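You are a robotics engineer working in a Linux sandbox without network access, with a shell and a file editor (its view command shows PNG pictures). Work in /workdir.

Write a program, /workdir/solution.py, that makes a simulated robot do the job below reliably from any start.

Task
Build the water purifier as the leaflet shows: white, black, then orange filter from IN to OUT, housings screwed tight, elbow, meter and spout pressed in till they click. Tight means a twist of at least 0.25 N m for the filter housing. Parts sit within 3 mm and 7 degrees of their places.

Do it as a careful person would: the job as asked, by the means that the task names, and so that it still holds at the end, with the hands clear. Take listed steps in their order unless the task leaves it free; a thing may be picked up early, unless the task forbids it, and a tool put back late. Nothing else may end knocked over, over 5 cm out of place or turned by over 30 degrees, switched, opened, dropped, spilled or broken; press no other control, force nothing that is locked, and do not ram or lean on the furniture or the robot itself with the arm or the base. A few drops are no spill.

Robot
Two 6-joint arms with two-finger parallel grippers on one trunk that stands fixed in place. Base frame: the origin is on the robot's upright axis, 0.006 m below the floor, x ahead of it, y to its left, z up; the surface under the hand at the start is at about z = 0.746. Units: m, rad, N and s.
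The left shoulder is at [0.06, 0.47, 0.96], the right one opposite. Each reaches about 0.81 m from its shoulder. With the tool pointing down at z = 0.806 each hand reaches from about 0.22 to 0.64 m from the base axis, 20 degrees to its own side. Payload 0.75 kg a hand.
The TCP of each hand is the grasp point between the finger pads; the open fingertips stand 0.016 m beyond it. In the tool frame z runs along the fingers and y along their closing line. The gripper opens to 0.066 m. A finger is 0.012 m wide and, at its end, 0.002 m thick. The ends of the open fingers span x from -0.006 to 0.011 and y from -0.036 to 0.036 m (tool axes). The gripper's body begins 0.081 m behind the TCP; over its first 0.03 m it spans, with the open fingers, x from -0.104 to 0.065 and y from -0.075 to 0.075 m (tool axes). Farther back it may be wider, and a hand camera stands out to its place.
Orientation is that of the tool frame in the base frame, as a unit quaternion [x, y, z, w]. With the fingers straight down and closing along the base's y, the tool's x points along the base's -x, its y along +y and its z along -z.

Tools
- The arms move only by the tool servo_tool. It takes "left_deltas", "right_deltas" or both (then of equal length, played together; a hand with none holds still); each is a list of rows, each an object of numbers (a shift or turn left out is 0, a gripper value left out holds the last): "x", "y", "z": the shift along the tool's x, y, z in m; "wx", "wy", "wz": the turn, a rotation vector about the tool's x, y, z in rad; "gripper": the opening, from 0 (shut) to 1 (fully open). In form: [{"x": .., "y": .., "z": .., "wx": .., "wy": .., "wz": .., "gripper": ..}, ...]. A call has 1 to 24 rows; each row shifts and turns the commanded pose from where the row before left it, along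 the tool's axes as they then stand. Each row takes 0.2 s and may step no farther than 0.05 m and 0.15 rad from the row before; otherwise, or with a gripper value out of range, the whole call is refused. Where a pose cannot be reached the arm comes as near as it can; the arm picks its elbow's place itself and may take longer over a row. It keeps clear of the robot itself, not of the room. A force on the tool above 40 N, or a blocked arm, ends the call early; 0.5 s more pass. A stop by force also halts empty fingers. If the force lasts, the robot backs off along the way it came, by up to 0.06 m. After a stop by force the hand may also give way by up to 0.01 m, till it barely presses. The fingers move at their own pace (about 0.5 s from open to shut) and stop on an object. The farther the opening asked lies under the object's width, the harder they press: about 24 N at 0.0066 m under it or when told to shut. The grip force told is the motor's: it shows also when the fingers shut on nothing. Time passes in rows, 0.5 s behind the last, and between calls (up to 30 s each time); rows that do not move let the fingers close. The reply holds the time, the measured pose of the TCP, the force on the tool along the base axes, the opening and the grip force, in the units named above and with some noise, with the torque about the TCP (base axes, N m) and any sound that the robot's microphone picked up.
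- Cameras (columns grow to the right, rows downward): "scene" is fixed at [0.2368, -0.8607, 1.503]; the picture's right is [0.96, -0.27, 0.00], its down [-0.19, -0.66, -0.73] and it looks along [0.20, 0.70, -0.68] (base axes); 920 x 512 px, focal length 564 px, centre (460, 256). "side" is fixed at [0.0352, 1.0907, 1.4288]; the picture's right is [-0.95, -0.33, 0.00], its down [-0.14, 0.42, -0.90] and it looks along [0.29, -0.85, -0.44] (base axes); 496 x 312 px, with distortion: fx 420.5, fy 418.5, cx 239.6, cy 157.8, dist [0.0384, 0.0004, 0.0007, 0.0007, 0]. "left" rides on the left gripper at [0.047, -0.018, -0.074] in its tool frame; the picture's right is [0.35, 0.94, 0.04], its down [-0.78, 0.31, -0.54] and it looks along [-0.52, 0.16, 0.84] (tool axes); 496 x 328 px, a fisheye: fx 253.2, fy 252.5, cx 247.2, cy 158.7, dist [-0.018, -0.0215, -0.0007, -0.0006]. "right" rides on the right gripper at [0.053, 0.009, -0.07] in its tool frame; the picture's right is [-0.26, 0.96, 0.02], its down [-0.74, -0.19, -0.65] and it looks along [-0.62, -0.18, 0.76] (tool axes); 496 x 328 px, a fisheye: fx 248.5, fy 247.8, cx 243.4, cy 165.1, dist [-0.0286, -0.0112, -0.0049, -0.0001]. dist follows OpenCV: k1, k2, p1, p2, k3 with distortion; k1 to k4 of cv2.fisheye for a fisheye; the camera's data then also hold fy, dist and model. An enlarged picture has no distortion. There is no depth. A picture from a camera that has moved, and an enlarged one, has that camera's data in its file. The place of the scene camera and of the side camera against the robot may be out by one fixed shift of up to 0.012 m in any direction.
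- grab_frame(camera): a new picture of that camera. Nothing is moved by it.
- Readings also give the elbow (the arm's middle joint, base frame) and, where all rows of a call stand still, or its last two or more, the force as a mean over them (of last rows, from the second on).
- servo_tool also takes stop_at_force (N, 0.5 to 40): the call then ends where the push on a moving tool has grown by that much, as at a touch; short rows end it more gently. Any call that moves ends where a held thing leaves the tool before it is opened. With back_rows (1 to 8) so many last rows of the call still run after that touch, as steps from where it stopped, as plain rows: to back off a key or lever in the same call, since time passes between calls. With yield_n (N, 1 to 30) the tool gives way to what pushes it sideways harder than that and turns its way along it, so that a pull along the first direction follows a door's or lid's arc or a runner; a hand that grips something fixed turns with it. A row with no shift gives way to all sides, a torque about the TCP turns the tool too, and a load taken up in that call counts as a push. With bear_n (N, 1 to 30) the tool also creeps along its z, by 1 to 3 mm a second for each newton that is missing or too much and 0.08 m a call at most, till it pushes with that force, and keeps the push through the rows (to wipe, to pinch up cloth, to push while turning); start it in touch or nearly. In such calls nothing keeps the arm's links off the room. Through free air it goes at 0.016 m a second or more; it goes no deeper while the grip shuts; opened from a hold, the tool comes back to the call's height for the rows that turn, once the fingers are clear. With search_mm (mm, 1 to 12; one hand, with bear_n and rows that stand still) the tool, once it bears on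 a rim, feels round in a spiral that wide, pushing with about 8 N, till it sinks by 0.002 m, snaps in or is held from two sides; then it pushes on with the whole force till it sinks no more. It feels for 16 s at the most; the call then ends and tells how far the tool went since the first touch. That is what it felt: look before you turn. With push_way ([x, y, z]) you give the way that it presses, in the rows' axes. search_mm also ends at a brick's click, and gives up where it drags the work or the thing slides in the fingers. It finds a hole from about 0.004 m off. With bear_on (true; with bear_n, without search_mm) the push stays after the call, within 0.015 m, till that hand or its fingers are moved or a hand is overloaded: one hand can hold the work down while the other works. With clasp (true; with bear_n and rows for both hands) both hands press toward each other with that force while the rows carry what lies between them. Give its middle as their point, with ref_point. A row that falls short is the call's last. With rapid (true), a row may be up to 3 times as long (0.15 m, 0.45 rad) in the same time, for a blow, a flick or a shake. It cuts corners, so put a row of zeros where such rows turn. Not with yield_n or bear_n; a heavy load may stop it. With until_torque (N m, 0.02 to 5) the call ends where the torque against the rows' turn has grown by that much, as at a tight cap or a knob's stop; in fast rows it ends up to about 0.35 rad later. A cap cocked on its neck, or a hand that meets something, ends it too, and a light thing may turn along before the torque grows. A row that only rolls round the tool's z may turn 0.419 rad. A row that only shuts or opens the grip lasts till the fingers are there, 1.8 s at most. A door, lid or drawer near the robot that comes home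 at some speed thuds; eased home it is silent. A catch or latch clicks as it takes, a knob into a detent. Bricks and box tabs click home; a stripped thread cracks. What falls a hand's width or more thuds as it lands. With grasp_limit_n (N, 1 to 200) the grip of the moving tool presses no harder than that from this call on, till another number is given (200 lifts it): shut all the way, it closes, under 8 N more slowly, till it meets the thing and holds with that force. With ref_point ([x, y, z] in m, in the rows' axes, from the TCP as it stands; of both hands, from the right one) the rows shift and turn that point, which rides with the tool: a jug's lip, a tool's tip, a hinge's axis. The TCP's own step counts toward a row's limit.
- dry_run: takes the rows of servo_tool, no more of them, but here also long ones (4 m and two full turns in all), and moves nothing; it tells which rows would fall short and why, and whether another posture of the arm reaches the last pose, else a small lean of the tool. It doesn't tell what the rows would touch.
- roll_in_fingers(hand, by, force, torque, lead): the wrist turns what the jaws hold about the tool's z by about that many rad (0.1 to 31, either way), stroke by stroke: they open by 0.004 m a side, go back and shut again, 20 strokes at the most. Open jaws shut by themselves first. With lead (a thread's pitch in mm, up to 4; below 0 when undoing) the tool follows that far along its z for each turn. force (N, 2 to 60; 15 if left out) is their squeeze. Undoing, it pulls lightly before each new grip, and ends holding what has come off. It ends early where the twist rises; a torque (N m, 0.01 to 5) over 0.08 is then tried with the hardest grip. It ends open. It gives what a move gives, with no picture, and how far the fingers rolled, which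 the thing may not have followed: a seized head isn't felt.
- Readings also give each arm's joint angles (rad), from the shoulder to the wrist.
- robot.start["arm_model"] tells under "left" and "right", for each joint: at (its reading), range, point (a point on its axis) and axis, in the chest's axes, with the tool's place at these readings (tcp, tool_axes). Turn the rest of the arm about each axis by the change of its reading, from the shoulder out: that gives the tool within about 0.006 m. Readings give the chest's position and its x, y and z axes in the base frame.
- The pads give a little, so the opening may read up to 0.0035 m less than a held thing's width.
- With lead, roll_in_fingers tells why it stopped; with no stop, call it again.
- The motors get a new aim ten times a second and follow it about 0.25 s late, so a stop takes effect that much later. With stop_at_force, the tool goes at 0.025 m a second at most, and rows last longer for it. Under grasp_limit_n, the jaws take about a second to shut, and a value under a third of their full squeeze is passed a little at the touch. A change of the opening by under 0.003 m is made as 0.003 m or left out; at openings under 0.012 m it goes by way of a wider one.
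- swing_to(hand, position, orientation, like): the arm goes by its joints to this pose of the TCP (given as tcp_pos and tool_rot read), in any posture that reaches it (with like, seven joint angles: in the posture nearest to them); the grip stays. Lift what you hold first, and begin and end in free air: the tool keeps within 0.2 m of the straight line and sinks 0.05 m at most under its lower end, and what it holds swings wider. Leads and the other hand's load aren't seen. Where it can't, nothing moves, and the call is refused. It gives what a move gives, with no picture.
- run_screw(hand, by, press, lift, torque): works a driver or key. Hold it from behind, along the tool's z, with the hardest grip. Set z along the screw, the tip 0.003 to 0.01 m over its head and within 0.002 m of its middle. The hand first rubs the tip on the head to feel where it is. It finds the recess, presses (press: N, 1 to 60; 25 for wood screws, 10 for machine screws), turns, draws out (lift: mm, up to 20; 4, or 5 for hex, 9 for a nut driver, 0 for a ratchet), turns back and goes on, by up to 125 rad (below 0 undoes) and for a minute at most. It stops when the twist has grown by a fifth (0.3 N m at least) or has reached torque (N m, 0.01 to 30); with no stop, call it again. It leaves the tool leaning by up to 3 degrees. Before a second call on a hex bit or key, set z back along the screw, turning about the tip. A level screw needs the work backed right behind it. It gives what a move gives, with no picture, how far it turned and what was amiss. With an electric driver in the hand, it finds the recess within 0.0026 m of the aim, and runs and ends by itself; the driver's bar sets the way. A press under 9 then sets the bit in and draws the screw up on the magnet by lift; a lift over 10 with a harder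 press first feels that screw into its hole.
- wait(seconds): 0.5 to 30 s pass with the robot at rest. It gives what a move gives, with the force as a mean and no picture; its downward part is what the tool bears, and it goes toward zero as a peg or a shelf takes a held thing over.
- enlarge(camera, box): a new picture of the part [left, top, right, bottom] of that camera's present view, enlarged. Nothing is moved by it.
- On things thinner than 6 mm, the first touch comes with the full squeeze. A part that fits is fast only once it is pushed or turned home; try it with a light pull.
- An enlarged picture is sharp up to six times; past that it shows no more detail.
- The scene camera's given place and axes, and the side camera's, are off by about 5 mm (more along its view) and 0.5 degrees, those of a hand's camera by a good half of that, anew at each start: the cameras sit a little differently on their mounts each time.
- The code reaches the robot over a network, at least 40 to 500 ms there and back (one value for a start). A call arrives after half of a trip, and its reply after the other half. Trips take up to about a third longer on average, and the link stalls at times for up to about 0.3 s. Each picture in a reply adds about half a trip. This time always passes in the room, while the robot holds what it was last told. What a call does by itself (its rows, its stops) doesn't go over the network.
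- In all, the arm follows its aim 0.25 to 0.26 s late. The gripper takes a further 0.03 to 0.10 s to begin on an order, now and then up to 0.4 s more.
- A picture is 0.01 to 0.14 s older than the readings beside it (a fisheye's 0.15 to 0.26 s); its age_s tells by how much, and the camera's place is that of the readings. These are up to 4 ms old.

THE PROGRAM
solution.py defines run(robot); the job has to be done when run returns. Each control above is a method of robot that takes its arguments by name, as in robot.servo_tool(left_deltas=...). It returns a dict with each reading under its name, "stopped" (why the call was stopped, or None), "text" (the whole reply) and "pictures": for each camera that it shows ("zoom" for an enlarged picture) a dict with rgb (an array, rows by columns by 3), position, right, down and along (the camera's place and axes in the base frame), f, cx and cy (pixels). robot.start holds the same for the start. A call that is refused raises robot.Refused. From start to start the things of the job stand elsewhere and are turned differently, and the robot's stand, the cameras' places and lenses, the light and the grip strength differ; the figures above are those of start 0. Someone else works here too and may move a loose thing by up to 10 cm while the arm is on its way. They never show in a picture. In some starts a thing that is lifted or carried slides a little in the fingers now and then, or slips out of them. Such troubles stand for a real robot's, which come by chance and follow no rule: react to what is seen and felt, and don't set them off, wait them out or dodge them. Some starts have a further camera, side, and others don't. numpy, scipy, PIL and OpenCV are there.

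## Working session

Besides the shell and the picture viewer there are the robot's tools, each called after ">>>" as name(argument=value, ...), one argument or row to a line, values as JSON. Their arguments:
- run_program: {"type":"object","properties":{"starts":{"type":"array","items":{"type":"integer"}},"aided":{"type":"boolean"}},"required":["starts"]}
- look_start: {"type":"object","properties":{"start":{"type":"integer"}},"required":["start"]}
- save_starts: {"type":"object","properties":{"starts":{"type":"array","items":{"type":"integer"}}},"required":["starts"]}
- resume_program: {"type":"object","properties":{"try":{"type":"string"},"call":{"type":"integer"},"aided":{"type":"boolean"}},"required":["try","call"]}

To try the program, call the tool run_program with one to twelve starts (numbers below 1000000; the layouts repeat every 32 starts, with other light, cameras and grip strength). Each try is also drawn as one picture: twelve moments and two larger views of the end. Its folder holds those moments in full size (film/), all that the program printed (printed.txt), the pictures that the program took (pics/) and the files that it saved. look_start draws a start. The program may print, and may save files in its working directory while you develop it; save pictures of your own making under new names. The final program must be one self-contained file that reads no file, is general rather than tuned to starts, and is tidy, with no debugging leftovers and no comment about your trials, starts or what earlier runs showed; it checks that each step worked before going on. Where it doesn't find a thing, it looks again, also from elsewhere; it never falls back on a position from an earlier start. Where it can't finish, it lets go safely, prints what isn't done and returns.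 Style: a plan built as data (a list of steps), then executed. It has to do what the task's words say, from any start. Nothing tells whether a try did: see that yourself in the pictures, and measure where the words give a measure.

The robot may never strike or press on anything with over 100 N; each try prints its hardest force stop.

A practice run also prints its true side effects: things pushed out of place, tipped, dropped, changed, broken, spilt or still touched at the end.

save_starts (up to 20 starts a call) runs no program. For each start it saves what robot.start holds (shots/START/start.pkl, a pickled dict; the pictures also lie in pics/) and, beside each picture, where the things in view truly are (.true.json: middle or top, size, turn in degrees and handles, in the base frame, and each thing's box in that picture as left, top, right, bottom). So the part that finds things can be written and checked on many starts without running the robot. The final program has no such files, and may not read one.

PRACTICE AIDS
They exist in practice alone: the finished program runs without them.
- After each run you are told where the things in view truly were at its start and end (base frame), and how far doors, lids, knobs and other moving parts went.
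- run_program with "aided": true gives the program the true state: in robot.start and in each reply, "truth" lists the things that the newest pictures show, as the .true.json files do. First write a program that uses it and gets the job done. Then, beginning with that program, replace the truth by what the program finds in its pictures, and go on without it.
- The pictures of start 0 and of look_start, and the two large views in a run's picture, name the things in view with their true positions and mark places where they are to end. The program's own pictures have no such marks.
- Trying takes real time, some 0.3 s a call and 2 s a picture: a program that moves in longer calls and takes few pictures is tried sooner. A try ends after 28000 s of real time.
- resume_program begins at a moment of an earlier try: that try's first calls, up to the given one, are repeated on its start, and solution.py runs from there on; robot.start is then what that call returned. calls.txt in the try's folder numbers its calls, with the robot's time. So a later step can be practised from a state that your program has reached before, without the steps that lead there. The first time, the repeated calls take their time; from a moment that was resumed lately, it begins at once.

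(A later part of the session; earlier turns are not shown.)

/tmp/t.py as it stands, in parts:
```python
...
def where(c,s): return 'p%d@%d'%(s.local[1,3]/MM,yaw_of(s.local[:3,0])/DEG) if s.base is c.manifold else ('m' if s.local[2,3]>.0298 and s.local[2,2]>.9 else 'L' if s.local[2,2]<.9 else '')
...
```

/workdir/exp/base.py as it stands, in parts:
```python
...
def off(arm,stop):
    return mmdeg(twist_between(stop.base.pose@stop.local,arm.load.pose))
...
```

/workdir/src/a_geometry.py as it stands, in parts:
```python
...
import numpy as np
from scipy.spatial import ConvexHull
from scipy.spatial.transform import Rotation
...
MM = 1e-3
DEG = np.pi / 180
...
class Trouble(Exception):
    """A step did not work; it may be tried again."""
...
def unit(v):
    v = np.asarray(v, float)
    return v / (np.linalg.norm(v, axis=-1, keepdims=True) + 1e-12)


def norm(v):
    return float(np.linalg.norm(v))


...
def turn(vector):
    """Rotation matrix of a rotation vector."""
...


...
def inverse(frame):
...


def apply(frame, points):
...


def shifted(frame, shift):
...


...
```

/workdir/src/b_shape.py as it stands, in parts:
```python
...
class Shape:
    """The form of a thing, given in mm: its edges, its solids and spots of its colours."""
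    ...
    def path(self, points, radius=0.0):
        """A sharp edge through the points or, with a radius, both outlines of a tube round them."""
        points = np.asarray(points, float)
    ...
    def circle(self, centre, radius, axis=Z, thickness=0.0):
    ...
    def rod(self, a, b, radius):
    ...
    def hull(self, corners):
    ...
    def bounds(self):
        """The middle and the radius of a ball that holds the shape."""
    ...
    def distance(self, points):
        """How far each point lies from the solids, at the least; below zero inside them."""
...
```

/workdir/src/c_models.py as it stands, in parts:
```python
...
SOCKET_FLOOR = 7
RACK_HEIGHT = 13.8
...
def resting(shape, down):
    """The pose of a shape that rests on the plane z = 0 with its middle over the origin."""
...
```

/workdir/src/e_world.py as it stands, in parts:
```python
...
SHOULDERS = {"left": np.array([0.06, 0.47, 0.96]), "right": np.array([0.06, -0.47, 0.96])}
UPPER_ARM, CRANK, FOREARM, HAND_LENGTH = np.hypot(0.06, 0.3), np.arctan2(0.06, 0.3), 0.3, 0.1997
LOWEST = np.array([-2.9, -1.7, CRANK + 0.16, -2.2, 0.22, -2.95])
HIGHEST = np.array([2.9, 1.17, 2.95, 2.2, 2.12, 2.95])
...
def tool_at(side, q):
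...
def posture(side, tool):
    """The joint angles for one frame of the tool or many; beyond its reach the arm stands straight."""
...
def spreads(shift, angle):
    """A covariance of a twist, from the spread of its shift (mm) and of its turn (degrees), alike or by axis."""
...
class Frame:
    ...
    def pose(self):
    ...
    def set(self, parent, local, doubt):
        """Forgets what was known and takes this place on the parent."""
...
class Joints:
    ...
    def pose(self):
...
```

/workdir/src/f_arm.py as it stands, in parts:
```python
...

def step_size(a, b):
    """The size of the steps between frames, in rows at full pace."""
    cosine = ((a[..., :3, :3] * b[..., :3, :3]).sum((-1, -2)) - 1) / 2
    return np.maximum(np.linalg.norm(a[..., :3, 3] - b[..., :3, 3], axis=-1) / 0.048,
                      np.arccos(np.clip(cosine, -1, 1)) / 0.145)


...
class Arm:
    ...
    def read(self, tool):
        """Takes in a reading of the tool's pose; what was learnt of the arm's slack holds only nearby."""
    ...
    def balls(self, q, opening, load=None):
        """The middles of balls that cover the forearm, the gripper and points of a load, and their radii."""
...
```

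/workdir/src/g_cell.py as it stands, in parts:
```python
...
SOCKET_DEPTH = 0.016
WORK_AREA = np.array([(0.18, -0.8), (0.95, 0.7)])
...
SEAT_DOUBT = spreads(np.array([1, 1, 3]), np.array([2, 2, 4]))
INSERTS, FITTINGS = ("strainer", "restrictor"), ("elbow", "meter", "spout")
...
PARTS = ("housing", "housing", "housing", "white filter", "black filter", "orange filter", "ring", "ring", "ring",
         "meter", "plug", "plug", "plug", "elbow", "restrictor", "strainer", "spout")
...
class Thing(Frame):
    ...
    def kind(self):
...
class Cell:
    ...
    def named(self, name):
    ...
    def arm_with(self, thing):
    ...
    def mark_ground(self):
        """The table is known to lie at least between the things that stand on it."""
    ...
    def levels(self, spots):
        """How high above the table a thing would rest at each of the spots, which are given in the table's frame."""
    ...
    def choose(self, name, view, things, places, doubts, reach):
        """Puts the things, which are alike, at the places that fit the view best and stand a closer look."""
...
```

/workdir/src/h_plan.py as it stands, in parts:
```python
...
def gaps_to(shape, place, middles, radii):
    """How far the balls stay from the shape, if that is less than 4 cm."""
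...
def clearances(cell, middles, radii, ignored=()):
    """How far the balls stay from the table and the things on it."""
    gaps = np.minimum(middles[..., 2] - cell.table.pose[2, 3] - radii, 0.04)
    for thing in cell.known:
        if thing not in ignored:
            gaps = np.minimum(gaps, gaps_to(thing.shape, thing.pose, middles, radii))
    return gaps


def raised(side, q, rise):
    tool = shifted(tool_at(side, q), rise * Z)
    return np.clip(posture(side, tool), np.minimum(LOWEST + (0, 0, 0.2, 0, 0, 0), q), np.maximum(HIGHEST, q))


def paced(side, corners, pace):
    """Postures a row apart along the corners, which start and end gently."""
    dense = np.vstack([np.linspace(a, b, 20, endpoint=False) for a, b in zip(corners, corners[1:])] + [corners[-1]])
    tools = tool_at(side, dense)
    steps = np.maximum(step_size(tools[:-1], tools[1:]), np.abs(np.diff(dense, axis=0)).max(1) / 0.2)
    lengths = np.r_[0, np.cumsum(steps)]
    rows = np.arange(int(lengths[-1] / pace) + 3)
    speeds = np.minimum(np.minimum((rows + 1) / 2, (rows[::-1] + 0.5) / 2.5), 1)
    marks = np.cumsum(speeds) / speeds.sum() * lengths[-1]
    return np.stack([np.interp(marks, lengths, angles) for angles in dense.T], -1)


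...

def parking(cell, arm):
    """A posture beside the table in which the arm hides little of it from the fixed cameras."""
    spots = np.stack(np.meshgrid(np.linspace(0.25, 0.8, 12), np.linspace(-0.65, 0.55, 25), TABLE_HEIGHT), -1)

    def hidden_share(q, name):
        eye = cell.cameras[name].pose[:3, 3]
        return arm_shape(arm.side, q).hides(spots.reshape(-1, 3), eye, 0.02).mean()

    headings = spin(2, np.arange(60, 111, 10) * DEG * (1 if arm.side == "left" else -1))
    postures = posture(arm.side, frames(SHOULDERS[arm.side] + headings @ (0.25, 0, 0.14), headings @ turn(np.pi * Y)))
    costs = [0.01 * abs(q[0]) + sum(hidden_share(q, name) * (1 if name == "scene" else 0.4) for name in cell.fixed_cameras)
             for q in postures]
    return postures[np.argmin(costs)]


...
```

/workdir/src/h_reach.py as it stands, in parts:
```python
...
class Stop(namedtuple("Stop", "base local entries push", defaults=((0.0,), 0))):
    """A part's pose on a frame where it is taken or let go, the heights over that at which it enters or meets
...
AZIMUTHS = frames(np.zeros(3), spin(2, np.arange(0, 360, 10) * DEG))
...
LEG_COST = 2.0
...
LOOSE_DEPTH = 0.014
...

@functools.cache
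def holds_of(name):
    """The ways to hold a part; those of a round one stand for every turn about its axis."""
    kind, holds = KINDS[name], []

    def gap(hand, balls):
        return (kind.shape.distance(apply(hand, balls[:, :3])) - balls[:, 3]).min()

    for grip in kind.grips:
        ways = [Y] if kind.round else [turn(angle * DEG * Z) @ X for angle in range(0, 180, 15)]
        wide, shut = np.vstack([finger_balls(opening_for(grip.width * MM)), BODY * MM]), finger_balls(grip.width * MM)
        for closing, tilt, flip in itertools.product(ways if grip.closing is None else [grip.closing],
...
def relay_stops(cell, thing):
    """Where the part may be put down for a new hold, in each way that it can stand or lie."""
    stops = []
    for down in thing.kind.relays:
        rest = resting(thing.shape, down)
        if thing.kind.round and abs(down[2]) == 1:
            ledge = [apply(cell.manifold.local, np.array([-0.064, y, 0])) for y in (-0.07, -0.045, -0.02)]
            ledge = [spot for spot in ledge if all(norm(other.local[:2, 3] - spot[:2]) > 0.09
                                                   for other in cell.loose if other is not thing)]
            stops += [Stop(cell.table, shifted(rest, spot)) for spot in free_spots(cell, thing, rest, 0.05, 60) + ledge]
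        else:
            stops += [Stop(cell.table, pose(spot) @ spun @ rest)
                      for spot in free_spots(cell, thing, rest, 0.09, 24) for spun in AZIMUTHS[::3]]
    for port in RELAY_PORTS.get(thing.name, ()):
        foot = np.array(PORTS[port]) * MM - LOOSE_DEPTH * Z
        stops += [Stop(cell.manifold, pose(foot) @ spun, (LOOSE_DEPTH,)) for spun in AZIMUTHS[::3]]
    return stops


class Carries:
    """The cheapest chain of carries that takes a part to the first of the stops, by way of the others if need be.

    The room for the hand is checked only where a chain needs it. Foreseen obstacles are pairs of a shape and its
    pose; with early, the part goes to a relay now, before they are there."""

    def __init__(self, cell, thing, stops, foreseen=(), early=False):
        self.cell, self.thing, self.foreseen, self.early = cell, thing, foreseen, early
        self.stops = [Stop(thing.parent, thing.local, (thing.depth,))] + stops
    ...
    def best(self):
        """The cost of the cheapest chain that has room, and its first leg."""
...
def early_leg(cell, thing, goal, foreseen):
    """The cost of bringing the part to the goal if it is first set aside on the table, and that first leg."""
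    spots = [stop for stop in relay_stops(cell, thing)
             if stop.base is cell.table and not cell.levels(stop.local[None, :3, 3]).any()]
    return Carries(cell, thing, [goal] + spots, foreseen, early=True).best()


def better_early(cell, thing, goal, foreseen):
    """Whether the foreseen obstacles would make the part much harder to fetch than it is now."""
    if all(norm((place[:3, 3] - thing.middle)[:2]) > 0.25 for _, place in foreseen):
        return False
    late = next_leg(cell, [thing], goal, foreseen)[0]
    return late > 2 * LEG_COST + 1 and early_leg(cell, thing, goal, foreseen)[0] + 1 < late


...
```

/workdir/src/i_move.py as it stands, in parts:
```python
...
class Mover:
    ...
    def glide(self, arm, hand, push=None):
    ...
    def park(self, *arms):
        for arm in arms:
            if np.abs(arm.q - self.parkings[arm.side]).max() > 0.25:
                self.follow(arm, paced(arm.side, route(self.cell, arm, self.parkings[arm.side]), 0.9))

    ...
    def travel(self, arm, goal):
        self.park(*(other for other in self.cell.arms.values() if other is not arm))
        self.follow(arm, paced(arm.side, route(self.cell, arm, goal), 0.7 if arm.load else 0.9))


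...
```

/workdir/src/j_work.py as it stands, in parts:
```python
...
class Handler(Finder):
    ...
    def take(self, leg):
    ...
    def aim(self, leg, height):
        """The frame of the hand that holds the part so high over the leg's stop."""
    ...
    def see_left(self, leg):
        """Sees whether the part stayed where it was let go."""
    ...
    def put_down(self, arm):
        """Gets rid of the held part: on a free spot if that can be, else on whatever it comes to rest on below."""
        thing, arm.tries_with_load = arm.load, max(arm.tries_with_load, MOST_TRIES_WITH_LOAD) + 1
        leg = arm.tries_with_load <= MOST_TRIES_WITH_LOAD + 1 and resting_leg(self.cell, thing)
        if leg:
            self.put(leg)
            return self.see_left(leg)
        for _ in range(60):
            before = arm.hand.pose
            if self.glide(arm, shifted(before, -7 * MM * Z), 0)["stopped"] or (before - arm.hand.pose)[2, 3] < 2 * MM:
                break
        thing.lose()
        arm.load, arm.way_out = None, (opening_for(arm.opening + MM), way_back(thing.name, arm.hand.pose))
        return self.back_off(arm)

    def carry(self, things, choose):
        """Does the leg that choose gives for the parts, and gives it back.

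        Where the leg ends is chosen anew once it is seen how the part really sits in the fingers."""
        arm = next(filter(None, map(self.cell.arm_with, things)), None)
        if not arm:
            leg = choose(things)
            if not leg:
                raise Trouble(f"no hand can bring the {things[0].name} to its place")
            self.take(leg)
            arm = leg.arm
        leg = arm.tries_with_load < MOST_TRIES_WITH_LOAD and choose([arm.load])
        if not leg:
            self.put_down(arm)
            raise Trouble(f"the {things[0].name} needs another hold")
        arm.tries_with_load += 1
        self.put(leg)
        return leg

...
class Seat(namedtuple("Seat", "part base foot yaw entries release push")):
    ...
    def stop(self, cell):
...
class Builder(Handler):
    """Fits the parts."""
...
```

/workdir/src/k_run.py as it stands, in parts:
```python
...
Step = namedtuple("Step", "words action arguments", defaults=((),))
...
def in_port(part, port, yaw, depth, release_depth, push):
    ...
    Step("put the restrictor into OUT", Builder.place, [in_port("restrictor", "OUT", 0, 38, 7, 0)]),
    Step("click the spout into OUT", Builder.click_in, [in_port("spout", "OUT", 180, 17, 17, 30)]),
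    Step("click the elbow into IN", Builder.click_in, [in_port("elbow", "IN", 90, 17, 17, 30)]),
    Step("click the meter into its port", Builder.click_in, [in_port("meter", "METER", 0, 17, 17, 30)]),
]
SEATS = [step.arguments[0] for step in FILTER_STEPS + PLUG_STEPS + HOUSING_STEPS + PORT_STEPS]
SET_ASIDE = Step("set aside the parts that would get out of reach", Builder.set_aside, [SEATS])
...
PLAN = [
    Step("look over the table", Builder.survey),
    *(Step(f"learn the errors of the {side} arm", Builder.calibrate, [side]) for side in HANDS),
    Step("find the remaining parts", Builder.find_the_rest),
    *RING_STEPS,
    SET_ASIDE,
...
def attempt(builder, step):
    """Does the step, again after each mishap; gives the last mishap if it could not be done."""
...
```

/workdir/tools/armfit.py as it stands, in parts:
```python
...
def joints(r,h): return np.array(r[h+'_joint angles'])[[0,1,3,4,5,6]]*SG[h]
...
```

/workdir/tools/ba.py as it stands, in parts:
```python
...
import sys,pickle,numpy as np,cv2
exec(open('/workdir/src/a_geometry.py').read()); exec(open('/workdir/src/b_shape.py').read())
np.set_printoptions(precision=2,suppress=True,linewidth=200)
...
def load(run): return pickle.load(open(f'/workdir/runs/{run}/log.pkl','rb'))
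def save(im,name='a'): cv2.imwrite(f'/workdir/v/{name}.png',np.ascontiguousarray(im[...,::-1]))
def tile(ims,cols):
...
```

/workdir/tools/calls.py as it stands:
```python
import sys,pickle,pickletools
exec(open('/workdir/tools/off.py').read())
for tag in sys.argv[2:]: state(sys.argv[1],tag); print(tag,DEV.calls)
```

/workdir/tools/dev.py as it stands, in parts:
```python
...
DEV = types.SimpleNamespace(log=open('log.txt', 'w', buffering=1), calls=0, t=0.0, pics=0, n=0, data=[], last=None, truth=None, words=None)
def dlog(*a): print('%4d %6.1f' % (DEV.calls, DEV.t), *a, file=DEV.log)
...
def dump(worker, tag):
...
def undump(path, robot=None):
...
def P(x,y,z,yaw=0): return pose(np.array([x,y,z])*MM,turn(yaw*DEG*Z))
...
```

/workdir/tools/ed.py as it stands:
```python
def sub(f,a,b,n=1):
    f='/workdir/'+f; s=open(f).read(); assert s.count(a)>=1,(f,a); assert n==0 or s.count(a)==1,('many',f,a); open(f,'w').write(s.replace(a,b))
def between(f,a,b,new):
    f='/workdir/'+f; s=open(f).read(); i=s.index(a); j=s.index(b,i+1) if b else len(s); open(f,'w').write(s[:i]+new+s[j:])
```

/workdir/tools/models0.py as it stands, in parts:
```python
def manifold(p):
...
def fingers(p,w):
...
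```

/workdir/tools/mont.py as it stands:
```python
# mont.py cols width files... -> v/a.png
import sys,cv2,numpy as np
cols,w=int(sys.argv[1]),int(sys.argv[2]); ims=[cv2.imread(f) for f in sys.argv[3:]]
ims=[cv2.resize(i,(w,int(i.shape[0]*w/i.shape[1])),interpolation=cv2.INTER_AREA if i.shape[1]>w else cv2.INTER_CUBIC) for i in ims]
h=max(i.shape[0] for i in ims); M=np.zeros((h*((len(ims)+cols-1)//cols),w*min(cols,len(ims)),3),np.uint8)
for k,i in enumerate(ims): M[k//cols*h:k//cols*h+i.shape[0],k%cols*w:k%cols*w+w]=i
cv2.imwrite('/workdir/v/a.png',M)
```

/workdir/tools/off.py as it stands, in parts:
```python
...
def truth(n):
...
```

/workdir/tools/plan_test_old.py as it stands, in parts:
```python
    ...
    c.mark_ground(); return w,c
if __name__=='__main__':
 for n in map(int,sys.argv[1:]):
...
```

```bash
cd /workdir && cat > /tmp/e.py <<'E'
exec(open('/workdir/tools/ed.py').read())
sub('src/f_arm.py','''def step_size(a, b):''','''@functools.cache
def stand_shape():
    """The robot's platform and the feet of its arms, in the base frame."""
    shape = Shape()
    shape.hull(list(itertools.product((-300, 190), (-620, 620), (700, 850))))
    for shoulder in SHOULDERS.values():
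        shape.rod(shoulder / MM - 200 * Z, shoulder / MM + 40 * Z, 85)
    return shape


def step_size(a, b):''')
sub('src/h_plan.py','''    """How far the balls stay from the table and the things on it."""
    gaps = np.minimum(middles[..., 2] - cell.table.pose[2, 3] - radii, 0.04)
''','''    """How far the balls stay from the robot's stand, the table and the things on it."""
    gaps = np.minimum(middles[..., 2] - cell.table.pose[2, 3] - radii, gaps_to(stand_shape(), pose(), middles, radii))
''')
E
python3 /tmp/e.py
cat > tools/ghost.py <<'E'
# kinematic stand-in for the robot: perfect motion and sight; for stress-testing the planner. usage: ghost.py lo hi [someone prob] [v]
exec(open('/workdir/tools/off.py').read())
import collections
POOL=collections.defaultdict(list)
for n in range(16):
    for name,p in truth(n): POOL['filter' if 'filter' in name else 'insert' if name in INSERTS else name].append(p[:2])
START=[pickle.load(open(f'/workdir/shots/{n}/start.pkl','rb')) for n in (0,3)]
def gap_of(c,t,place):
    pts=apply(c.table.pose@place,t.shape.skin)
    g=min(o.shape.distance(apply(inverse(o.pose),pts)).min()+(.012 if o is c.holder and t.name=='elbow' else 0) for o in c.known if o is not t)
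    return min([g]+[t.shape.distance(apply(inverse(c.table.pose@place)@o.pose,o.shape.skin)).min() for o in c.loose if o is not t])
def near_sh(p): return min(norm(p[:2]-s[:2]) for s in SHOULDERS.values())
class Ghost(Builder):
    def __init__(s,seed,someone):
        s.r=r=np.random.default_rng(seed); U=r.uniform
        Builder.__init__(s,types.SimpleNamespace(start=START[seed%2],Refused=ZeroDivisionError)); c=s.cell; D=spreads(.5,.1)
        m=P(U(480,600),U(-150,60),30,U(-10,10)); c.manifold.set(c.table,m,D)
        c.leaflet.set(c.table,m@P(U(170,205),U(-60,40),-30,U(-10,10)),D)
        c.holder.set(c.table,m@P(U(-190,-65),U(260,320),-30,U(-35,35)),D)
        c.rack.set(c.table,m@P(U(-200,-175),U(-60,30),-30,U(-10,10)),D)
        for t,y in zip(c.named('ring'),(-90,0,90)): t.set(c.table,c.rack.local@P(0,y,RACK_HEIGHT),D)
        c.named('spout')[0].set(c.table,c.holder.local@P(0,-60,SOCKET_FLOOR,180),D)
        for t in c.missing:
            pool=POOL['filter' if 'filter' in t.name else 'insert' if t.name in INSERTS else t.name]
            for _ in range(3000):
                p=pool[r.integers(len(pool))]+r.normal(0,.02,2); place=pose(np.r_[p,0],turn(U(0,7)*Z))@resting(t.shape,t.kind.downs[0])
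                if near_sh(p)<.75 and p[0]>.245 and gap_of(c,t,place)>.013 and apply(inverse(c.leaflet.local),np.r_[p,0])[0]<.1: break
            t.set(c.table,place,D)
        c.mark_ground(); s.move_at=r.integers(3,24) if U()<someone else -1; s.n=0; s.legs=0; s.worst=(1,None); s.rows=0
        for a in c.arms.values(): a.joints.read=s.parkings[a.side].copy()
        c.panorama=lambda n:None; c.see=lambda v,t:True
        for t in c.things: t.real=None
    def servo(s,arm,rows,**o): return {'stopped':None}
    def set_opening(s,arm,o): arm.opening=o
    def follow(s,arm,path,push=None,**o):
        s.rows+=len(path); q=np.clip(path[-1],LOWEST-.08,HIGHEST+.08)
        if step_size(tool_at(arm.side,q),tool_at(arm.side,path[-1]))>.05: dlog('CLIPPED',path[-1])
        arm.joints.read=q; return {'stopped':None}
    def confirm(s,leg):
        t=leg.thing; c=s.cell
        if s.n==s.move_at and t in c.loose and t.name not in('ring','spout'):
            s.move_at=-1; mid=apply(t.local,t.shape.bounds[0])*(1,1,0)
            for _ in range(50):
                a=s.r.uniform(0,7); to=mid+s.r.uniform(.04,.1)*np.array([np.cos(a),np.sin(a),0]); place=pose(to,turn(s.r.uniform(-.6,.6)*Z))@pose(-mid)@t.local
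                if near_sh(to)<.77 and to[0]>.24 and gap_of(c,t,place)>.012:
                    t.local=place; raise Trouble('SOMEONE moved the '+t.name)
    def approach(s,leg):
        s.n+=s.n!=s.move_at; Builder.approach(s,leg)
    def close_on(s,leg): leg.arm.opening=leg.hold.width-MM; s.legs+=1
    def see_load(s,*a): pass
    def sink(s,leg):
        leg.thing.depth=max(leg.stop.entries[0],SOCKET_DEPTH); s.glide(leg.arm,s.aim(leg,0),0); leg.thing.clicked=leg.stop.push>=30
    def see_at(s,t,base,local): t.set(base,local,SEAT_DOUBT); return True
    def screw_down(s,leg,stroke): s.strokes=getattr(s,'strokes',[])+[round(stroke/DEG)]
    def locate(s,t,guess=None): return False
def one(seed,someone):
    DEV.troubles=[]; DEV.calls=seed; w=Ghost(seed,someone); t=time.process_time(); res='ok'
    for i,step in enumerate(PLAN):
        if i<4: continue
        dlog('STEP',i,step.words); m=attempt(w,step)
        if m: res='FAIL %d %s'%(i,step.words[:30]); break
    return w,res,time.process_time()-t
def draw(w,name='a'):
    c=w.cell; im=np.full((560,900,3),255,np.uint8); f=lambda p:(int(450-p[1]*700),int(660-p[0]*700))
    for t in c.known:
        for p in apply(t.pose,np.vstack([t.shape.edges[:,:3]]+([t.shape.skin] if len(t.shape.rods) else []))): cv2.circle(im,f(p),0,(0,0,0) if not t.fitted else (0,150,0))
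        if t.name in PARTS and not t.fitted: cv2.putText(im,t.name[:5],f(t.pose[:3,3]),0,.4,(255,0,0))
    for p in SHOULDERS.values(): cv2.circle(im,f(p),int(.75*700),(200,200,200))
    return im
if __name__=='__main__' and len(sys.argv)>2:
    ATTEMPTS=6; DEV.log=open('/tmp/off/ghost%s.txt'%sys.argv[1],'w',buffering=1)
    for seed in range(int(sys.argv[1]),int(sys.argv[2])):
        w,res,t=one(seed,float(sys.argv[3]) if len(sys.argv)>3 else 0)
        tr=collections.Counter(x.split(':')[1][:38] for x in DEV.troubles)
        print(seed,res,w.legs,getattr(w,'strokes',''),'%.0fs'%t,dict(tr) if tr else '',flush=True)
E
(python3 tools/ghost.py 0 10 > /tmp/g0.txt 2>&1 & python3 tools/ghost.py 10 20 > /tmp/g1.txt 2>&1; wait); cat /tmp/g0.txt /tmp/g1.txt
```

```text
0 ok 21 [95, 35, 125] 39s 
1 ok 21 [75, 95, 85] 21s 
2 ok 19 [95, 75, 135] 20s 
3 ok 20 [115, 75, 165] 24s 
4 ok 21 [25, 45, 65] 38s 
5 ok 22 [25, 75, 65] 17s {'no free way for arm': 2}
6 ok 22 [85, 45, 115] 31s 
7 FAIL 13 push a plug into the orange fi 10  8s {'no hand can bring plug to its place': 6}
8 ok 21 [85, 125, 75] 25s 
9 ok 22 [55, 35, 105] 25s 
10 ok 21 [65, 25, 105] 18s 
11 ok 19 [95, 95, 135] 25s 
12 ok 21 [85, 125, 85] 25s {'no free way for arm': 1}
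13 ok 22 [35, 85, 45] 26s 
14 ok 20 [55, 35, 95] 26s {'no free way for arm': 1}
15 ok 22 [45, 85, 65] 17s 
16 ok 20 [75, 55, 105] 27s {'no free way for arm': 3, 'plug needs another hold': 1}
17 ok 20 [75, 25, 95] 18s 
18 ok 19 [45, 95, 95] 19s {'no free way for arm': 2}
19 ok 21 [75, 105, 75] 23s 
```

```bash
cd /workdir && cat > /tmp/a.py <<'E'
import sys; sys.argv=['x']
exec(open('/workdir/tools/ghost.py').read())
ATTEMPTS=6
_route=route; N=[0]
def route(cell,arm,goal):
    try: return _route(cell,arm,goal)
    except Trouble:
        N[0]+=1; W.goal=(arm.side,goal); r=W.robot; pn,se=cell.panorama,cell.see; del cell.panorama,cell.see; W.robot=cell.robot=None; dump(W,'r%d'%N[0]); W.robot=cell.robot=r; cell.panorama,cell.see=pn,se
        raise
_i=Ghost.__init__
def ini(s,*a):
    global W; W=s; _i(s,*a)
Ghost.__init__=ini
for seed in (5,12,14,16,18): one(seed,0)
w,res,t=one(7,0); save(draw(w)); print(N)
E
python3 /tmp/a.py; cat > /tmp/b.py <<'E'
import sys; sys.argv=['x']
exec(open('/workdir/tools/ghost.py').read())
np.set_printoptions(precision=2)
for f in sorted(glob.glob('/tmp/off/state/r*.pkl')):
    w=undump(f); cell=w.cell; arm=cell.arms[w.goal[0]]; goal=w.goal[1]
    load = apply(arm.load.local, arm.load.shape.skin) if arm.load else None
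    print(f[-6:],arm.side,arm.load and arm.load.name,arm.q,goal)
    for rises in ((.09,.09),(.22,.22)):
        corners = [arm.q, raised(arm.side, arm.q, rises[0]), raised(arm.side, goal, rises[1]), goal]
        path = np.vstack([arm.q, paced(arm.side, corners, 0.4)])
        middles, radii = arm.balls(path, arm.opening, load)
        gaps = clearances(cell, middles, radii, [arm.load]).min(1)
        print('    ',len(path),gaps.argmin(),(gaps[[0,gaps.argmin(),-1]]/MM).round())
E
python3 /tmp/b.py
```

```text
[9]
r1.pkl left housing [-0.1   0.92  1.01 -0.37  0.84  1.62] [-0.96  0.96  0.57  0.97  0.71  2.07]
     53 35 [ 34. -27.  26.]
     60 33 [ 34. -14.  26.]
r2.pkl left housing [-0.1   0.92  1.01 -0.37  0.84  1.62] [-0.96  0.96  0.57  0.97  0.71  2.07]
     53 35 [ 34. -27.  26.]
     60 33 [ 34. -14.  26.]
r3.pkl left housing [ 0.13  0.84  1.24 -0.8   1.14  2.15] [-0.98  0.66  0.93  0.54  0.83  2.4 ]
     52 29 [ 34. -21.  26.]
     62 37 [34. 16. 26.]
r4.pkl left None [-0.52  0.79  1.14 -1.43  0.76 -1.42] [-0.86  0.99  0.69  0.55  0.99 -0.95]
     58 53 [ 40. -11.   5.]
     67 63 [ 40. -10.   5.]
r5.pkl right plug [0.09 0.95 1.07 0.66 0.62 2.1 ] [0.39 0.56 1.36 0.74 0.97 1.75]
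     28 6 [21. 14. 18.]
     40 4 [21.  9. 18.]
r6.pkl right plug [0.09 0.95 1.07 0.66 0.62 2.1 ] [ 0.83  0.67  1.15 -0.73  1.21 -1.59]
     104 9 [21. 13. 18.]
     117 4 [21.  9. 18.]
r7.pkl right plug [0.09 0.95 1.07 0.66 0.62 2.1 ] [ 0.75  0.47  1.51 -0.69  0.72 -1.99]
     112 8 [21. 13. 18.]
     126 4 [21.  9. 18.]
r8.pkl left housing [-0.11  0.83  1.19 -0.58  1.25  2.25] [-1.02  0.88  0.62  0.73  0.82  2.27]
     48 29 [ 34. -27.  26.]
     55 34 [34.  9. 26.]
r9.pkl left housing [-0.11  0.83  1.19 -0.58  1.25  2.25] [-1.02  0.88  0.62  0.73  0.82  2.27]
     48 29 [ 34. -27.  26.]
     55 34 [34.  9. 26.]
```

View /workdir/v/a.png

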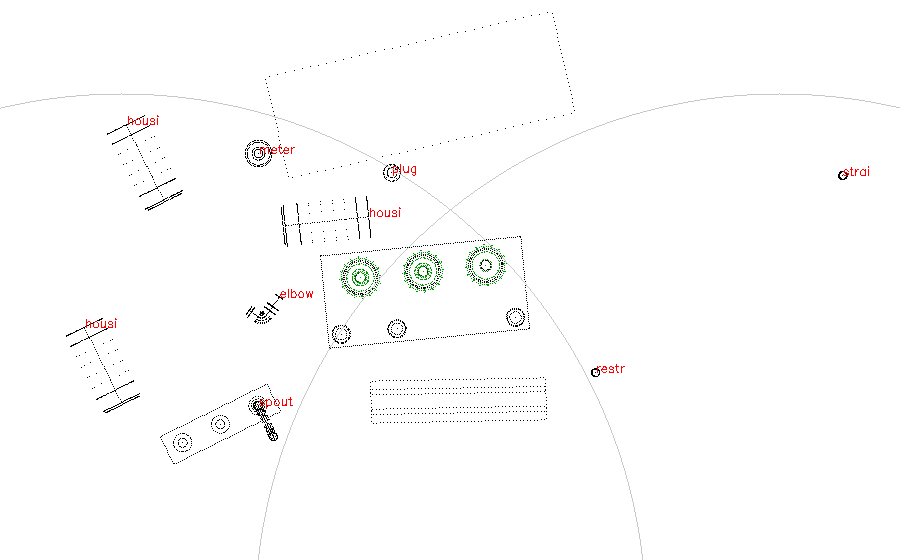

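```bash
cd /workdir && sed -n 1,24p src/a_geometry.py && cat > /tmp/e.py <<'E'
exec(open('/workdir/tools/ed.py').read())
between('src/h_plan.py','def raised(','def paced(','''def retreats(side, q):
    """Postures that lead away from this one: up, back along the tool, and up about the shoulder."""
    start, postures = tool_at(side, q), [q]
    for rise, back in ((0.04, 0), (0.09, 0), (0.15, 0), (0.22, 0), (0.015, 0.04), (0.07, 0.07), (0.14, 0.12)):
        tool = shifted(start, rise * Z - back * start[:3, 2])
        wrist = apply(tool, -HAND_LENGTH * Z) - SHOULDERS[side]
        tool = shifted(tool, -unit(wrist) * max(norm(wrist) - 0.6, 0))
        postures.append(np.clip(posture(side, tool), np.minimum(LOWEST, q), np.maximum(HIGHEST, q)))
    return postures + [angles - (0, 0.25, 0, 0, 0, 0) for angles in postures[::2]]


''')
between('src/h_plan.py','def route(','def parking(','''def route(cell, arm, goal, pace):
    """The postures of a way to the goal that keeps the arm and its load clear of everything; a tight way is slow."""
    load = apply(arm.load.local, arm.load.shape.skin) if arm.load else None
    nodes = np.array(retreats(arm.side, arm.q) + retreats(arm.side, goal)[::-1])
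    ends, radii = arm.balls(nodes[[0, -1]], arm.opening, load)
    end_gaps = clearances(cell, ends, radii, [arm.load]).min(1)

    def shortfall(a, b):
        middles = arm.balls(paced(arm.side, [a, b], 0.4), arm.opening, load)[0]
        gaps = clearances(cell, middles, radii, [arm.load]).min(1)
        moves = np.linalg.norm(middles[:, None] - ends, axis=-1).max(-1)
        wanted = np.minimum((end_gaps - 2 * MM + 0.12 * moves).min(1), 0.035)
        return np.where(gaps < np.minimum(wanted, 0.4 * wanted + MM), np.inf, np.maximum(wanted - gaps, 0)).max()

    tools, shortfalls = tool_at(arm.side, nodes), {}
    costs = 1 + np.maximum(step_size(tools[:, None], tools), np.abs(nodes[:, None] - nodes).max(-1) / 0.2)
    while True:
        trail, chain = dijkstra(costs, indices=0, return_predecessors=True)[1], [len(nodes) - 1]
        while trail[chain[0]] >= 0:
            chain.insert(0, trail[chain[0]])
        if chain[0]:
            raise Trouble("no free way for the arm")
        unchecked = [edge for edge in itertools.pairwise(chain) if edge not in shortfalls]
        if not unchecked:
            tightness = max(shortfalls[edge] for edge in itertools.pairwise(chain)) / 0.01
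            return paced(arm.side, nodes[chain], pace / (1 + tightness))
        for edge in unchecked:
            shortfalls[edge] = shortfall(*nodes[list(edge)])
            costs[edge] += 1.5 * shortfalls[edge] / MM


''')
sub('src/h_plan.py','''    gaps = np.minimum(middles[..., 2] - cell.table.pose[2, 3] - radii, gaps_to(stand_shape(), pose(), middles, radii))
''','''    gaps = np.minimum(middles[..., 2] - cell.table.pose[2, 3], WORK_AREA[1, 0] - middles[..., 0]) - radii
    gaps = np.minimum(gaps, gaps_to(stand_shape(), pose(), middles, radii))
''')
sub('src/h_plan.py',"from the robot's stand, the table and the things on it","from the robot's stand, the wall, the table and the things on it")
sub('src/i_move.py','paced(arm.side, route(self.cell, arm, self.parkings[arm.side]), 0.9)','route(self.cell, arm, self.parkings[arm.side], 0.9)')
sub('src/i_move.py','paced(arm.side, route(self.cell, arm, goal), 0.7 if arm.load else 0.9)','route(self.cell, arm, goal, 0.7 if arm.load else 0.9)')
sub('src/a_geometry.py','from scipy.spatial import','from scipy.sparse.csgraph import dijkstra\nfrom scipy.spatial import')
E
python3 /tmp/e.py; python3 -V; cat > /tmp/b.py <<'E'
import sys; sys.argv=['x']
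exec(open('/workdir/tools/ghost.py').read())
np.set_printoptions(precision=2)
for f in sorted(glob.glob('/tmp/off/state/r*.pkl')):
    w=undump(f); cell=w.cell; arm=cell.arms[w.goal[0]]; goal=w.goal[1]
    load = apply(arm.load.local, arm.load.shape.skin) if arm.load else None
    t=time.process_time(); path=route(cell,arm,goal,.7); t=time.process_time()-t
    middles, radii = arm.balls(path, arm.opening, load)
    gaps = clearances(cell, middles, radii, [arm.load]).min(1)
    print(f[-6:],'%.1fs'%t,len(path),(gaps[::max(len(gaps)//14,1)]/MM).round(),middles[...,2].max().round(2))
E
python3 /tmp/b.py
```

```text
"""Builds the water purifier as its leaflet shows.

Known shapes are fitted to the edges in the pictures. One Kalman filter holds where the parts, the cameras and the
hands truly are, so that each grasp and each insertion is steered by what the hand's own camera sees.
"""
import functools
import itertools
from collections import namedtuple

import cv2
import numpy as np
from scipy.spatial import ConvexHull
from scipy.spatial.transform import Rotation

cv2.setNumThreads(1)

MM = 1e-3
DEG = np.pi / 180
X, Y, Z = np.eye(3)
HANDS = ("left", "right")


class Trouble(Exception):
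    """A step did not work; it may be tried again."""
Python 3.13.15
r1.pkl 0.7s 31 [40. 40. 40. 40. 40. 40. 40. 40. 40. 40. 40. 39. 36. 40. 40. 26.] 1.21
r2.pkl 0.7s 31 [40. 40. 40. 40. 40. 40. 40. 40. 40. 40. 40. 39. 36. 40. 40. 26.] 1.21
r3.pkl 1.0s 33 [40. 40. 40. 40. 40. 40. 40. 40. 40. 40. 40. 40. 40. 40. 40. 40. 26.] 1.24
r4.pkl 0.3s 35 [40. 40. 40. 40. 40. 37. 30. 27. 24. 22. 21. 20. 19. 16. 15. 16.  3.  5.] 1.14
r5.pkl 0.1s 15 [23. 27. 32. 40. 40. 40. 40. 40. 40. 40. 40. 40. 40. 24. 18.] 1.19
r6.pkl 0.8s 61 [23. 40. 40. 40. 40. 40. 40. 40. 40. 40. 40. 40. 40. 40. 40. 18.] 1.17
r7.pkl 0.5s 65 [23. 40. 40. 40. 40. 40. 40. 40. 40. 40. 40. 40. 40. 40. 40. 40. 18.] 1.22
r8.pkl 1.0s 30 [40. 40. 40. 40. 40. 40. 40. 40. 40. 40. 40. 40. 40. 40. 30.] 1.24
r9.pkl 1.0s 30 [40. 40. 40. 40. 40. 40. 40. 40. 40. 40. 40. 40. 40. 40. 30.] 1.24
```

```bash
cd /workdir && cat > /tmp/e.py <<'E'
exec(open('/workdir/tools/ed.py').read())
sub('src/h_reach.py','''        stops += [Stop(cell.manifold, pose(foot) @ spun, (LOOSE_DEPTH,)) for spun in AZIMUTHS[::3]]
''','''        if all(other is thing or other.name in INSERTS or norm(other.pose[:3, 3] - apply(cell.manifold.pose, foot)) > 0.01
               for other in cell.known):
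            stops += [Stop(cell.manifold, pose(foot) @ spun, (LOOSE_DEPTH,)) for spun in AZIMUTHS[::3]]
''')
sub('src/h_reach.py','''    return late > 2 * LEG_COST + 1 and early_leg(cell, thing, goal, foreseen)[0] + 1 < late
''','''    return late == np.inf or (late > 2 * LEG_COST + 1 and early_leg(cell, thing, goal, foreseen)[0] + 1 < late)


def clearing_leg(cell, thing, point):
    """The leg, if any, that takes a part to a spot on the table well away from the point."""
    stops = [stop for stop in table_stops(cell, thing) if norm((stop.pose[:3, 3] - point)[:2]) > 0.2]
    stops.sort(key=lambda stop: step_size(stop.pose, thing.pose) + stop.pose[0, 3] / 0.03)
    legs = (Carries(cell, thing, [stop]).best()[1] for stop in stops[:80])
    return next((leg._replace(last=False) for leg in legs if leg), None)
''')
sub('src/h_reach.py','''    spots = [stop for stop in relay_stops(cell, thing)
             if stop.base is cell.table and not cell.levels(stop.local[None, :3, 3]).any()]
    return Carries(cell, thing, [goal] + spots, foreseen, early=True).best()
''','''    return Carries(cell, thing, [goal] + table_stops(cell, thing), foreseen, early=True).best()
''')
sub('src/h_reach.py','''class Carries:''','''def table_stops(cell, thing):
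    """The relays on the bare table, where a part may also wait."""
    return [stop for stop in relay_stops(cell, thing)
            if stop.base is cell.table and not cell.levels(stop.local[None, :3, 3]).any()]


class Carries:''')
between('src/j_work.py','    def carry(','        leg = arm.tries_with_load <','''    def make_room(self, things, choose):
        """Moves away the nearest of the neighbours without which choose would give a leg for the parts."""
        cell, needed = self.cell, []
        others = sorted((other for other in cell.loose if other not in things),
                        key=lambda other: -min(norm(other.middle - thing.middle) for thing in things))[-4:]
        for other in others:
            other.parent = None
        leg = choose(things)
        for other in others:
            other.parent = cell.table
            if leg and not choose([leg.thing]):
                other.parent = None
                needed.insert(0, other)
        for other in needed:
            other.parent = cell.table
        for other in needed:
            if clearing_leg(cell, other, leg.thing.middle):
                return self.see_left(self.carry([other], lambda some: clearing_leg(cell, some[0], leg.thing.middle)))
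        raise Trouble(f"no hand can bring the {things[0].name} to its place")

    def settle_others(self, things):
        """Puts down any other part that is still held, and finds any that got lost."""
        for other in self.cell.things:
            if other not in things and self.cell.arm_with(other):
                self.put_down(self.cell.arm_with(other))
            if other not in things and not other.parent and other.last_seen is not None and not self.locate(other):
                other.last_seen = None

    def carry(self, things, choose):
        """Does the leg that choose gives for the parts, and gives it back.

        Where the leg ends is chosen anew once it is seen how the part really sits in the fingers."""
        self.settle_others(things)
        arm = next(filter(None, map(self.cell.arm_with, things)), None)
        if not arm:
            leg = choose(things)
            if not leg:
                self.make_room(things, choose)
                raise Trouble(f"the {things[0].name} was hemmed in")
            self.take(leg)
            arm = leg.arm
''')
sub('src/k_run.py','''    Step("click the spout into OUT", Builder.click_in, [in_port("spout", "OUT", 180, 17, 17, 30)]),
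''','')
sub('src/k_run.py','''"METER", 0, 17, 17, 30)]),
''','''"METER", 0, 17, 17, 30)]),
    Step("click the spout into OUT", Builder.click_in, [in_port("spout", "OUT", 180, 17, 17, 30)]),
''')
E
python3 /tmp/e.py; (python3 tools/ghost.py 0 18 1 > /tmp/g0.txt 2>&1 & python3 tools/ghost.py 18 36 1 > /tmp/g1.txt 2>&1; wait); cat /tmp/g0.txt /tmp/g1.txt
```

```text
0 ok 22 [95, 35, 125] 52s {'SOMEONE moved housing': 1}
1 ok 21 [75, 95, 85] 23s {'SOMEONE moved housing': 1}
2 ok 19 [95, 75, 135] 21s {'SOMEONE moved black filter': 1}
3 ok 20 [115, 75, 165] 28s {'SOMEONE moved white filter': 1}
4 ok 23 [25, 45, 65] 48s {'SOMEONE moved white filter': 1}
5 ok 21 [25, 75, 65] 17s {'SOMEONE moved plug': 1}
6 ok 23 [85, 45, 115] 41s {'SOMEONE moved meter': 1}
7 FAIL 7 set aside the parts that would 3  3s {'no hand can bring plug to its place': 6}
8 ok 21 [85, 125, 75] 27s {'SOMEONE moved housing': 1}
9 ok 21 [55, 35, 105] 32s {'SOMEONE moved housing': 1}
10 ok 21 [65, 25, 105] 22s {'SOMEONE moved restrictor': 1}
11 ok 19 [95, 95, 135] 30s {'SOMEONE moved housing': 1}
12 ok 21 [85, 125, 85] 29s {'SOMEONE moved strainer': 1}
13 ok 22 [35, 85, 45] 35s {'SOMEONE moved housing': 1}
14 FAIL 7 set aside the parts that would 3  10s {'no hand can bring elbow to its place': 6}
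15 ok 22 [45, 85, 65] 20s {'SOMEONE moved strainer': 1}
16 ok 19 [75, 55, 105] 27s {'SOMEONE moved black filter': 1}
17 ok 20 [75, 25, 95] 46s {'SOMEONE moved white filter': 1}
18 ok 19 [45, 95, 95] 22s {'SOMEONE moved black filter': 1}
19 ok 21 [75, 105, 75] 28s {'SOMEONE moved strainer': 1}
20 ok 18 [85, 75, 135] 45s {'SOMEONE moved meter': 1}
21 ok 20 [35, 65, 85] 40s 
22 ok 22 [95, 35, 165] 39s {'SOMEONE moved housing': 1}
23 ok 20 [35, 65, 95] 26s {'SOMEONE moved elbow': 1}
24 ok 21 [95, 75, 125] 41s {'SOMEONE moved housing': 1}
25 FAIL 7 set aside the parts that would 3  27s {'no hand can bring elbow to its place': 6}
26 ok 22 [95, 55, 145] 47s {'SOMEONE moved white filter': 1}
27 ok 19 [75, 35, 105] 23s {'SOMEONE moved housing': 1}
28 FAIL 11 push a plug into the white fil 8  7s {'no free way for arm': 4, 'plug needs another hold': 1, 'plug was not found': 1}
29 ok 19 [95, 115, 145] 24s {'SOMEONE moved housing': 1}
30 ok 21 [105, 75, 135] 26s {'SOMEONE moved meter': 1}
31 ok 23 [85, 35, 105] 22s {'SOMEONE moved restrictor': 1}
32 ok 19 [75, 105, 125] 29s {'SOMEONE moved housing': 1}
33 ok 20 [55, 85, 105] 24s {'SOMEONE moved black filter': 1}
34 ok 18 [105, 135, 105] 23s {'SOMEONE moved strainer': 1}
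35 ok 20 [85, 85, 115] 37s {'SOMEONE moved housing': 1}
```

```bash
cd /workdir && cat > /tmp/a.py <<'E'
import sys; sys.argv=['x']
exec(open('/workdir/tools/ghost.py').read())
ATTEMPTS=1
ims=[]
for seed in (14,25,28,7):
    w,res,t=one(seed,1); ims.append(draw(w)[40:480,100:700]); print(seed,res,DEV.troubles)
save(tile(ims,2))
E
python3 /tmp/a.py; grep -E "^ +28 " /tmp/off/ghost18.txt | grep -E "LEG|TROU" | tail -8 | cut -c1-150
```

```text
14 FAIL 7 set aside the parts that would ['14:no hand can bring elbow to its place']
25 FAIL 7 set aside the parts that would ['25:no hand can bring elbow to its place']
28 FAIL 11 push a plug into the white fil ['28:no free way for arm']
7 FAIL 7 set aside the parts that would ['7:no hand can bring plug to its place']
  28    0.0 TROUBLE no free way for the arm
  28    0.0 LEG plug 2.3 0.0s left held tilt 30>30 w24 from [430.4 289.9 788.5] to [ 0.   0.  86.5] yaw -60 True
  28    0.0 TROUBLE no free way for the arm
  28    0.0 LEG plug 2.3 0.0s left held tilt 30>30 w24 from [430.4 289.9 788.5] to [ 0.   0.  86.5] yaw -30 True
  28    0.0 TROUBLE no free way for the arm
  28    0.0 TROUBLE no free way for the arm
  28    0.0 TROUBLE the plug needs another hold
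  28    0.0 TROUBLE the plug was not found
```

View /workdir/v/a.png

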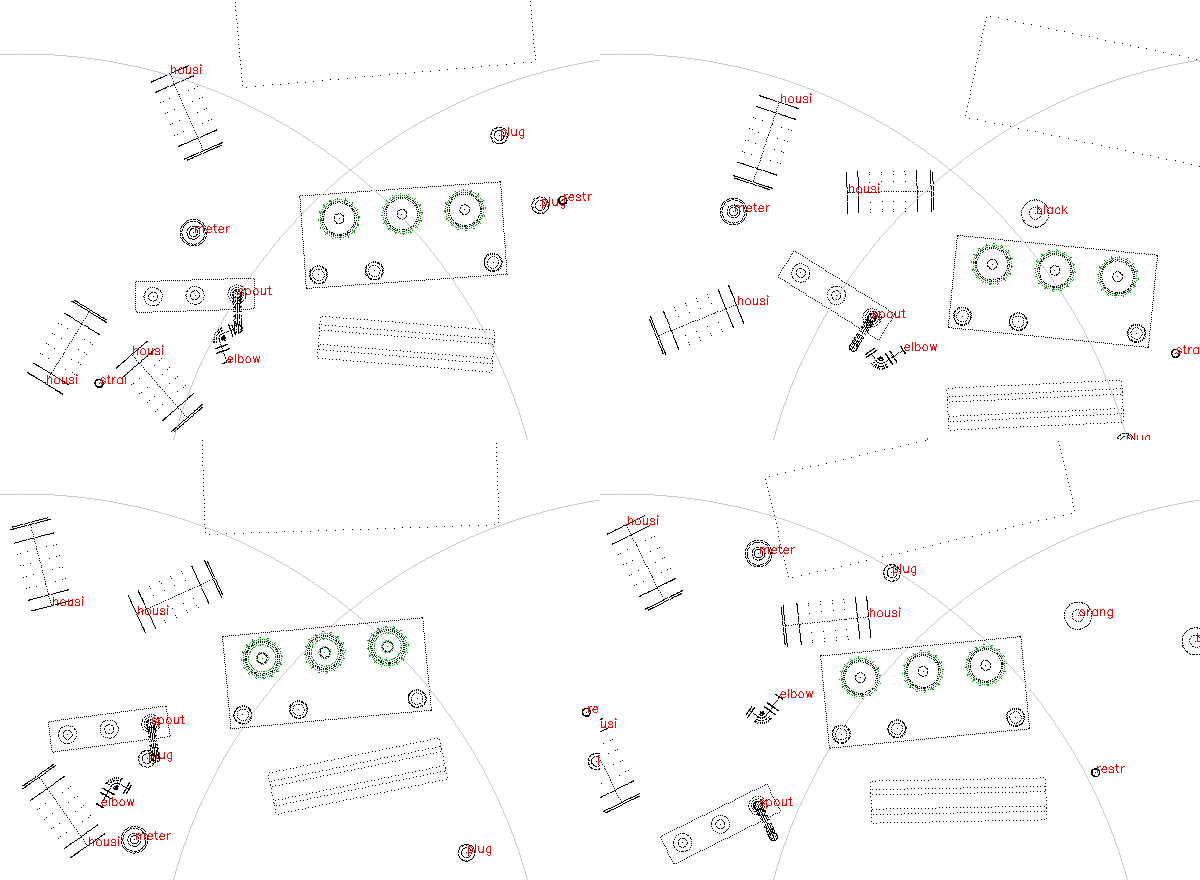

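```bash
cd /workdir && cat /tmp/off/ghost0.txt /tmp/off/ghost18.txt | grep "LEG spout" | grep held | awk '{printf "%s:%s,%s,%s ", $1,substr($7,1,1),$10,$(NF-3)} END{print ""}' | fold -w 200; grep -h "LEG spout" runs/019*/log.txt runs/021*/log.txt runs/018*/log.txt| grep held | cut -c1-130
```

```text
0:l,50>40,9.5] 0:r,40>50,24.] 0:r,0>0,21.] 1:l,40>40,21.] 2:r,20>20,21.] 3:r,30>30,21.] 4:l,50>42,9.5] 4:r,20>70,24.] 4:r,10>10,21.] 5:l,50>50,21.] 6:l,50>40,9.5] 6:r,40>50,24.] 6:r,0>0,21.] 8:l,40>40
,21.] 9:r,60>60,21.] 10:r,50>50,21.] 11:r,50>50,21.] 12:l,40>40,21.] 13:l,50>50,24.] 13:r,10>10,21.] 15:l,50>50,21.] 16:l,60>60,21.] 17:r,60>60,21.] 18:l,50>50,21.] 19:l,40>40,21.] 20:l,50>50,21.] 21:
l,60>60,24.] 21:r,10>10,21.] 22:r,50>50,21.] 23:l,60>60,21.] 24:l,70>70,24.] 24:r,0>0,21.] 26:l,60>30,9.5] 26:r,40>50,24.] 26:r,0>0,21.] 27:r,40>40,21.] 29:r,40>40,21.] 30:r,40>40,21.] 31:r,30>30,21.]
 32:l,50>50,21.] 33:r,50>50,21.] 34:l,40>40,21.] 35:r,60>60,21.] 
 174  247.4 LEG spout 2.0 0.0s right held tilt 39>40 w12 from [306.2 179.2 829. ] to [ -78. -125.   21.] yaw 180 True
 164  243.4 LEG spout 2.0 0.0s right held tilt 31>32 w12 from [330.3  97.7 824.9] to [ -78. -125.   21.] yaw 180 True
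 797 1443.1 LEG spout 2.0 0.0s right held tilt 30>30 w12 from [325.8  88.  837.5] to [ -78. -125.   21.] yaw 180 True
 813 1204.5 LEG spout 2.0 0.0s right held tilt 29>30 w11 from [301.5  88.2 825.9] to [ -78. -125.   21.] yaw 180 True
 888 1500.2 LEG spout 2.0 0.0s right held tilt 30>31 w12 from [328.4  99.4 827.7] to [ -78. -125.   21.] yaw 180 True
 177  274.5 LEG spout 2.1 0.0s right held tilt 33>33 w12 from [322.1  89.2 837.4] to [ -78. -125.   22.] yaw 180 True
 190  292.9 LEG spout 2.1 0.0s right held tilt 33>33 w12 from [ 419.1 -231.5  869.4] to [ -78. -125.   22.] yaw 180 True
```

```bash
cd /workdir && cat > /tmp/a.py <<'E'
exec(open('/workdir/tools/off.py').read())
for n in range(16):
    T=truth(n); names=sorted(set(a for a,b in T)); 
    print(n,len(T),[a for a in names if a not in PARTS], 'spout' in names)
E
python3 /tmp/a.py | head -3; python3 tools/mont.py 4 400 $(for n in 2 7 8 9 10 11 12 13 14 15; do ls shots/$n/pics/*scene.png; done)
```

```text
0 16 [] False
1 16 [] False
2 16 [] False
```

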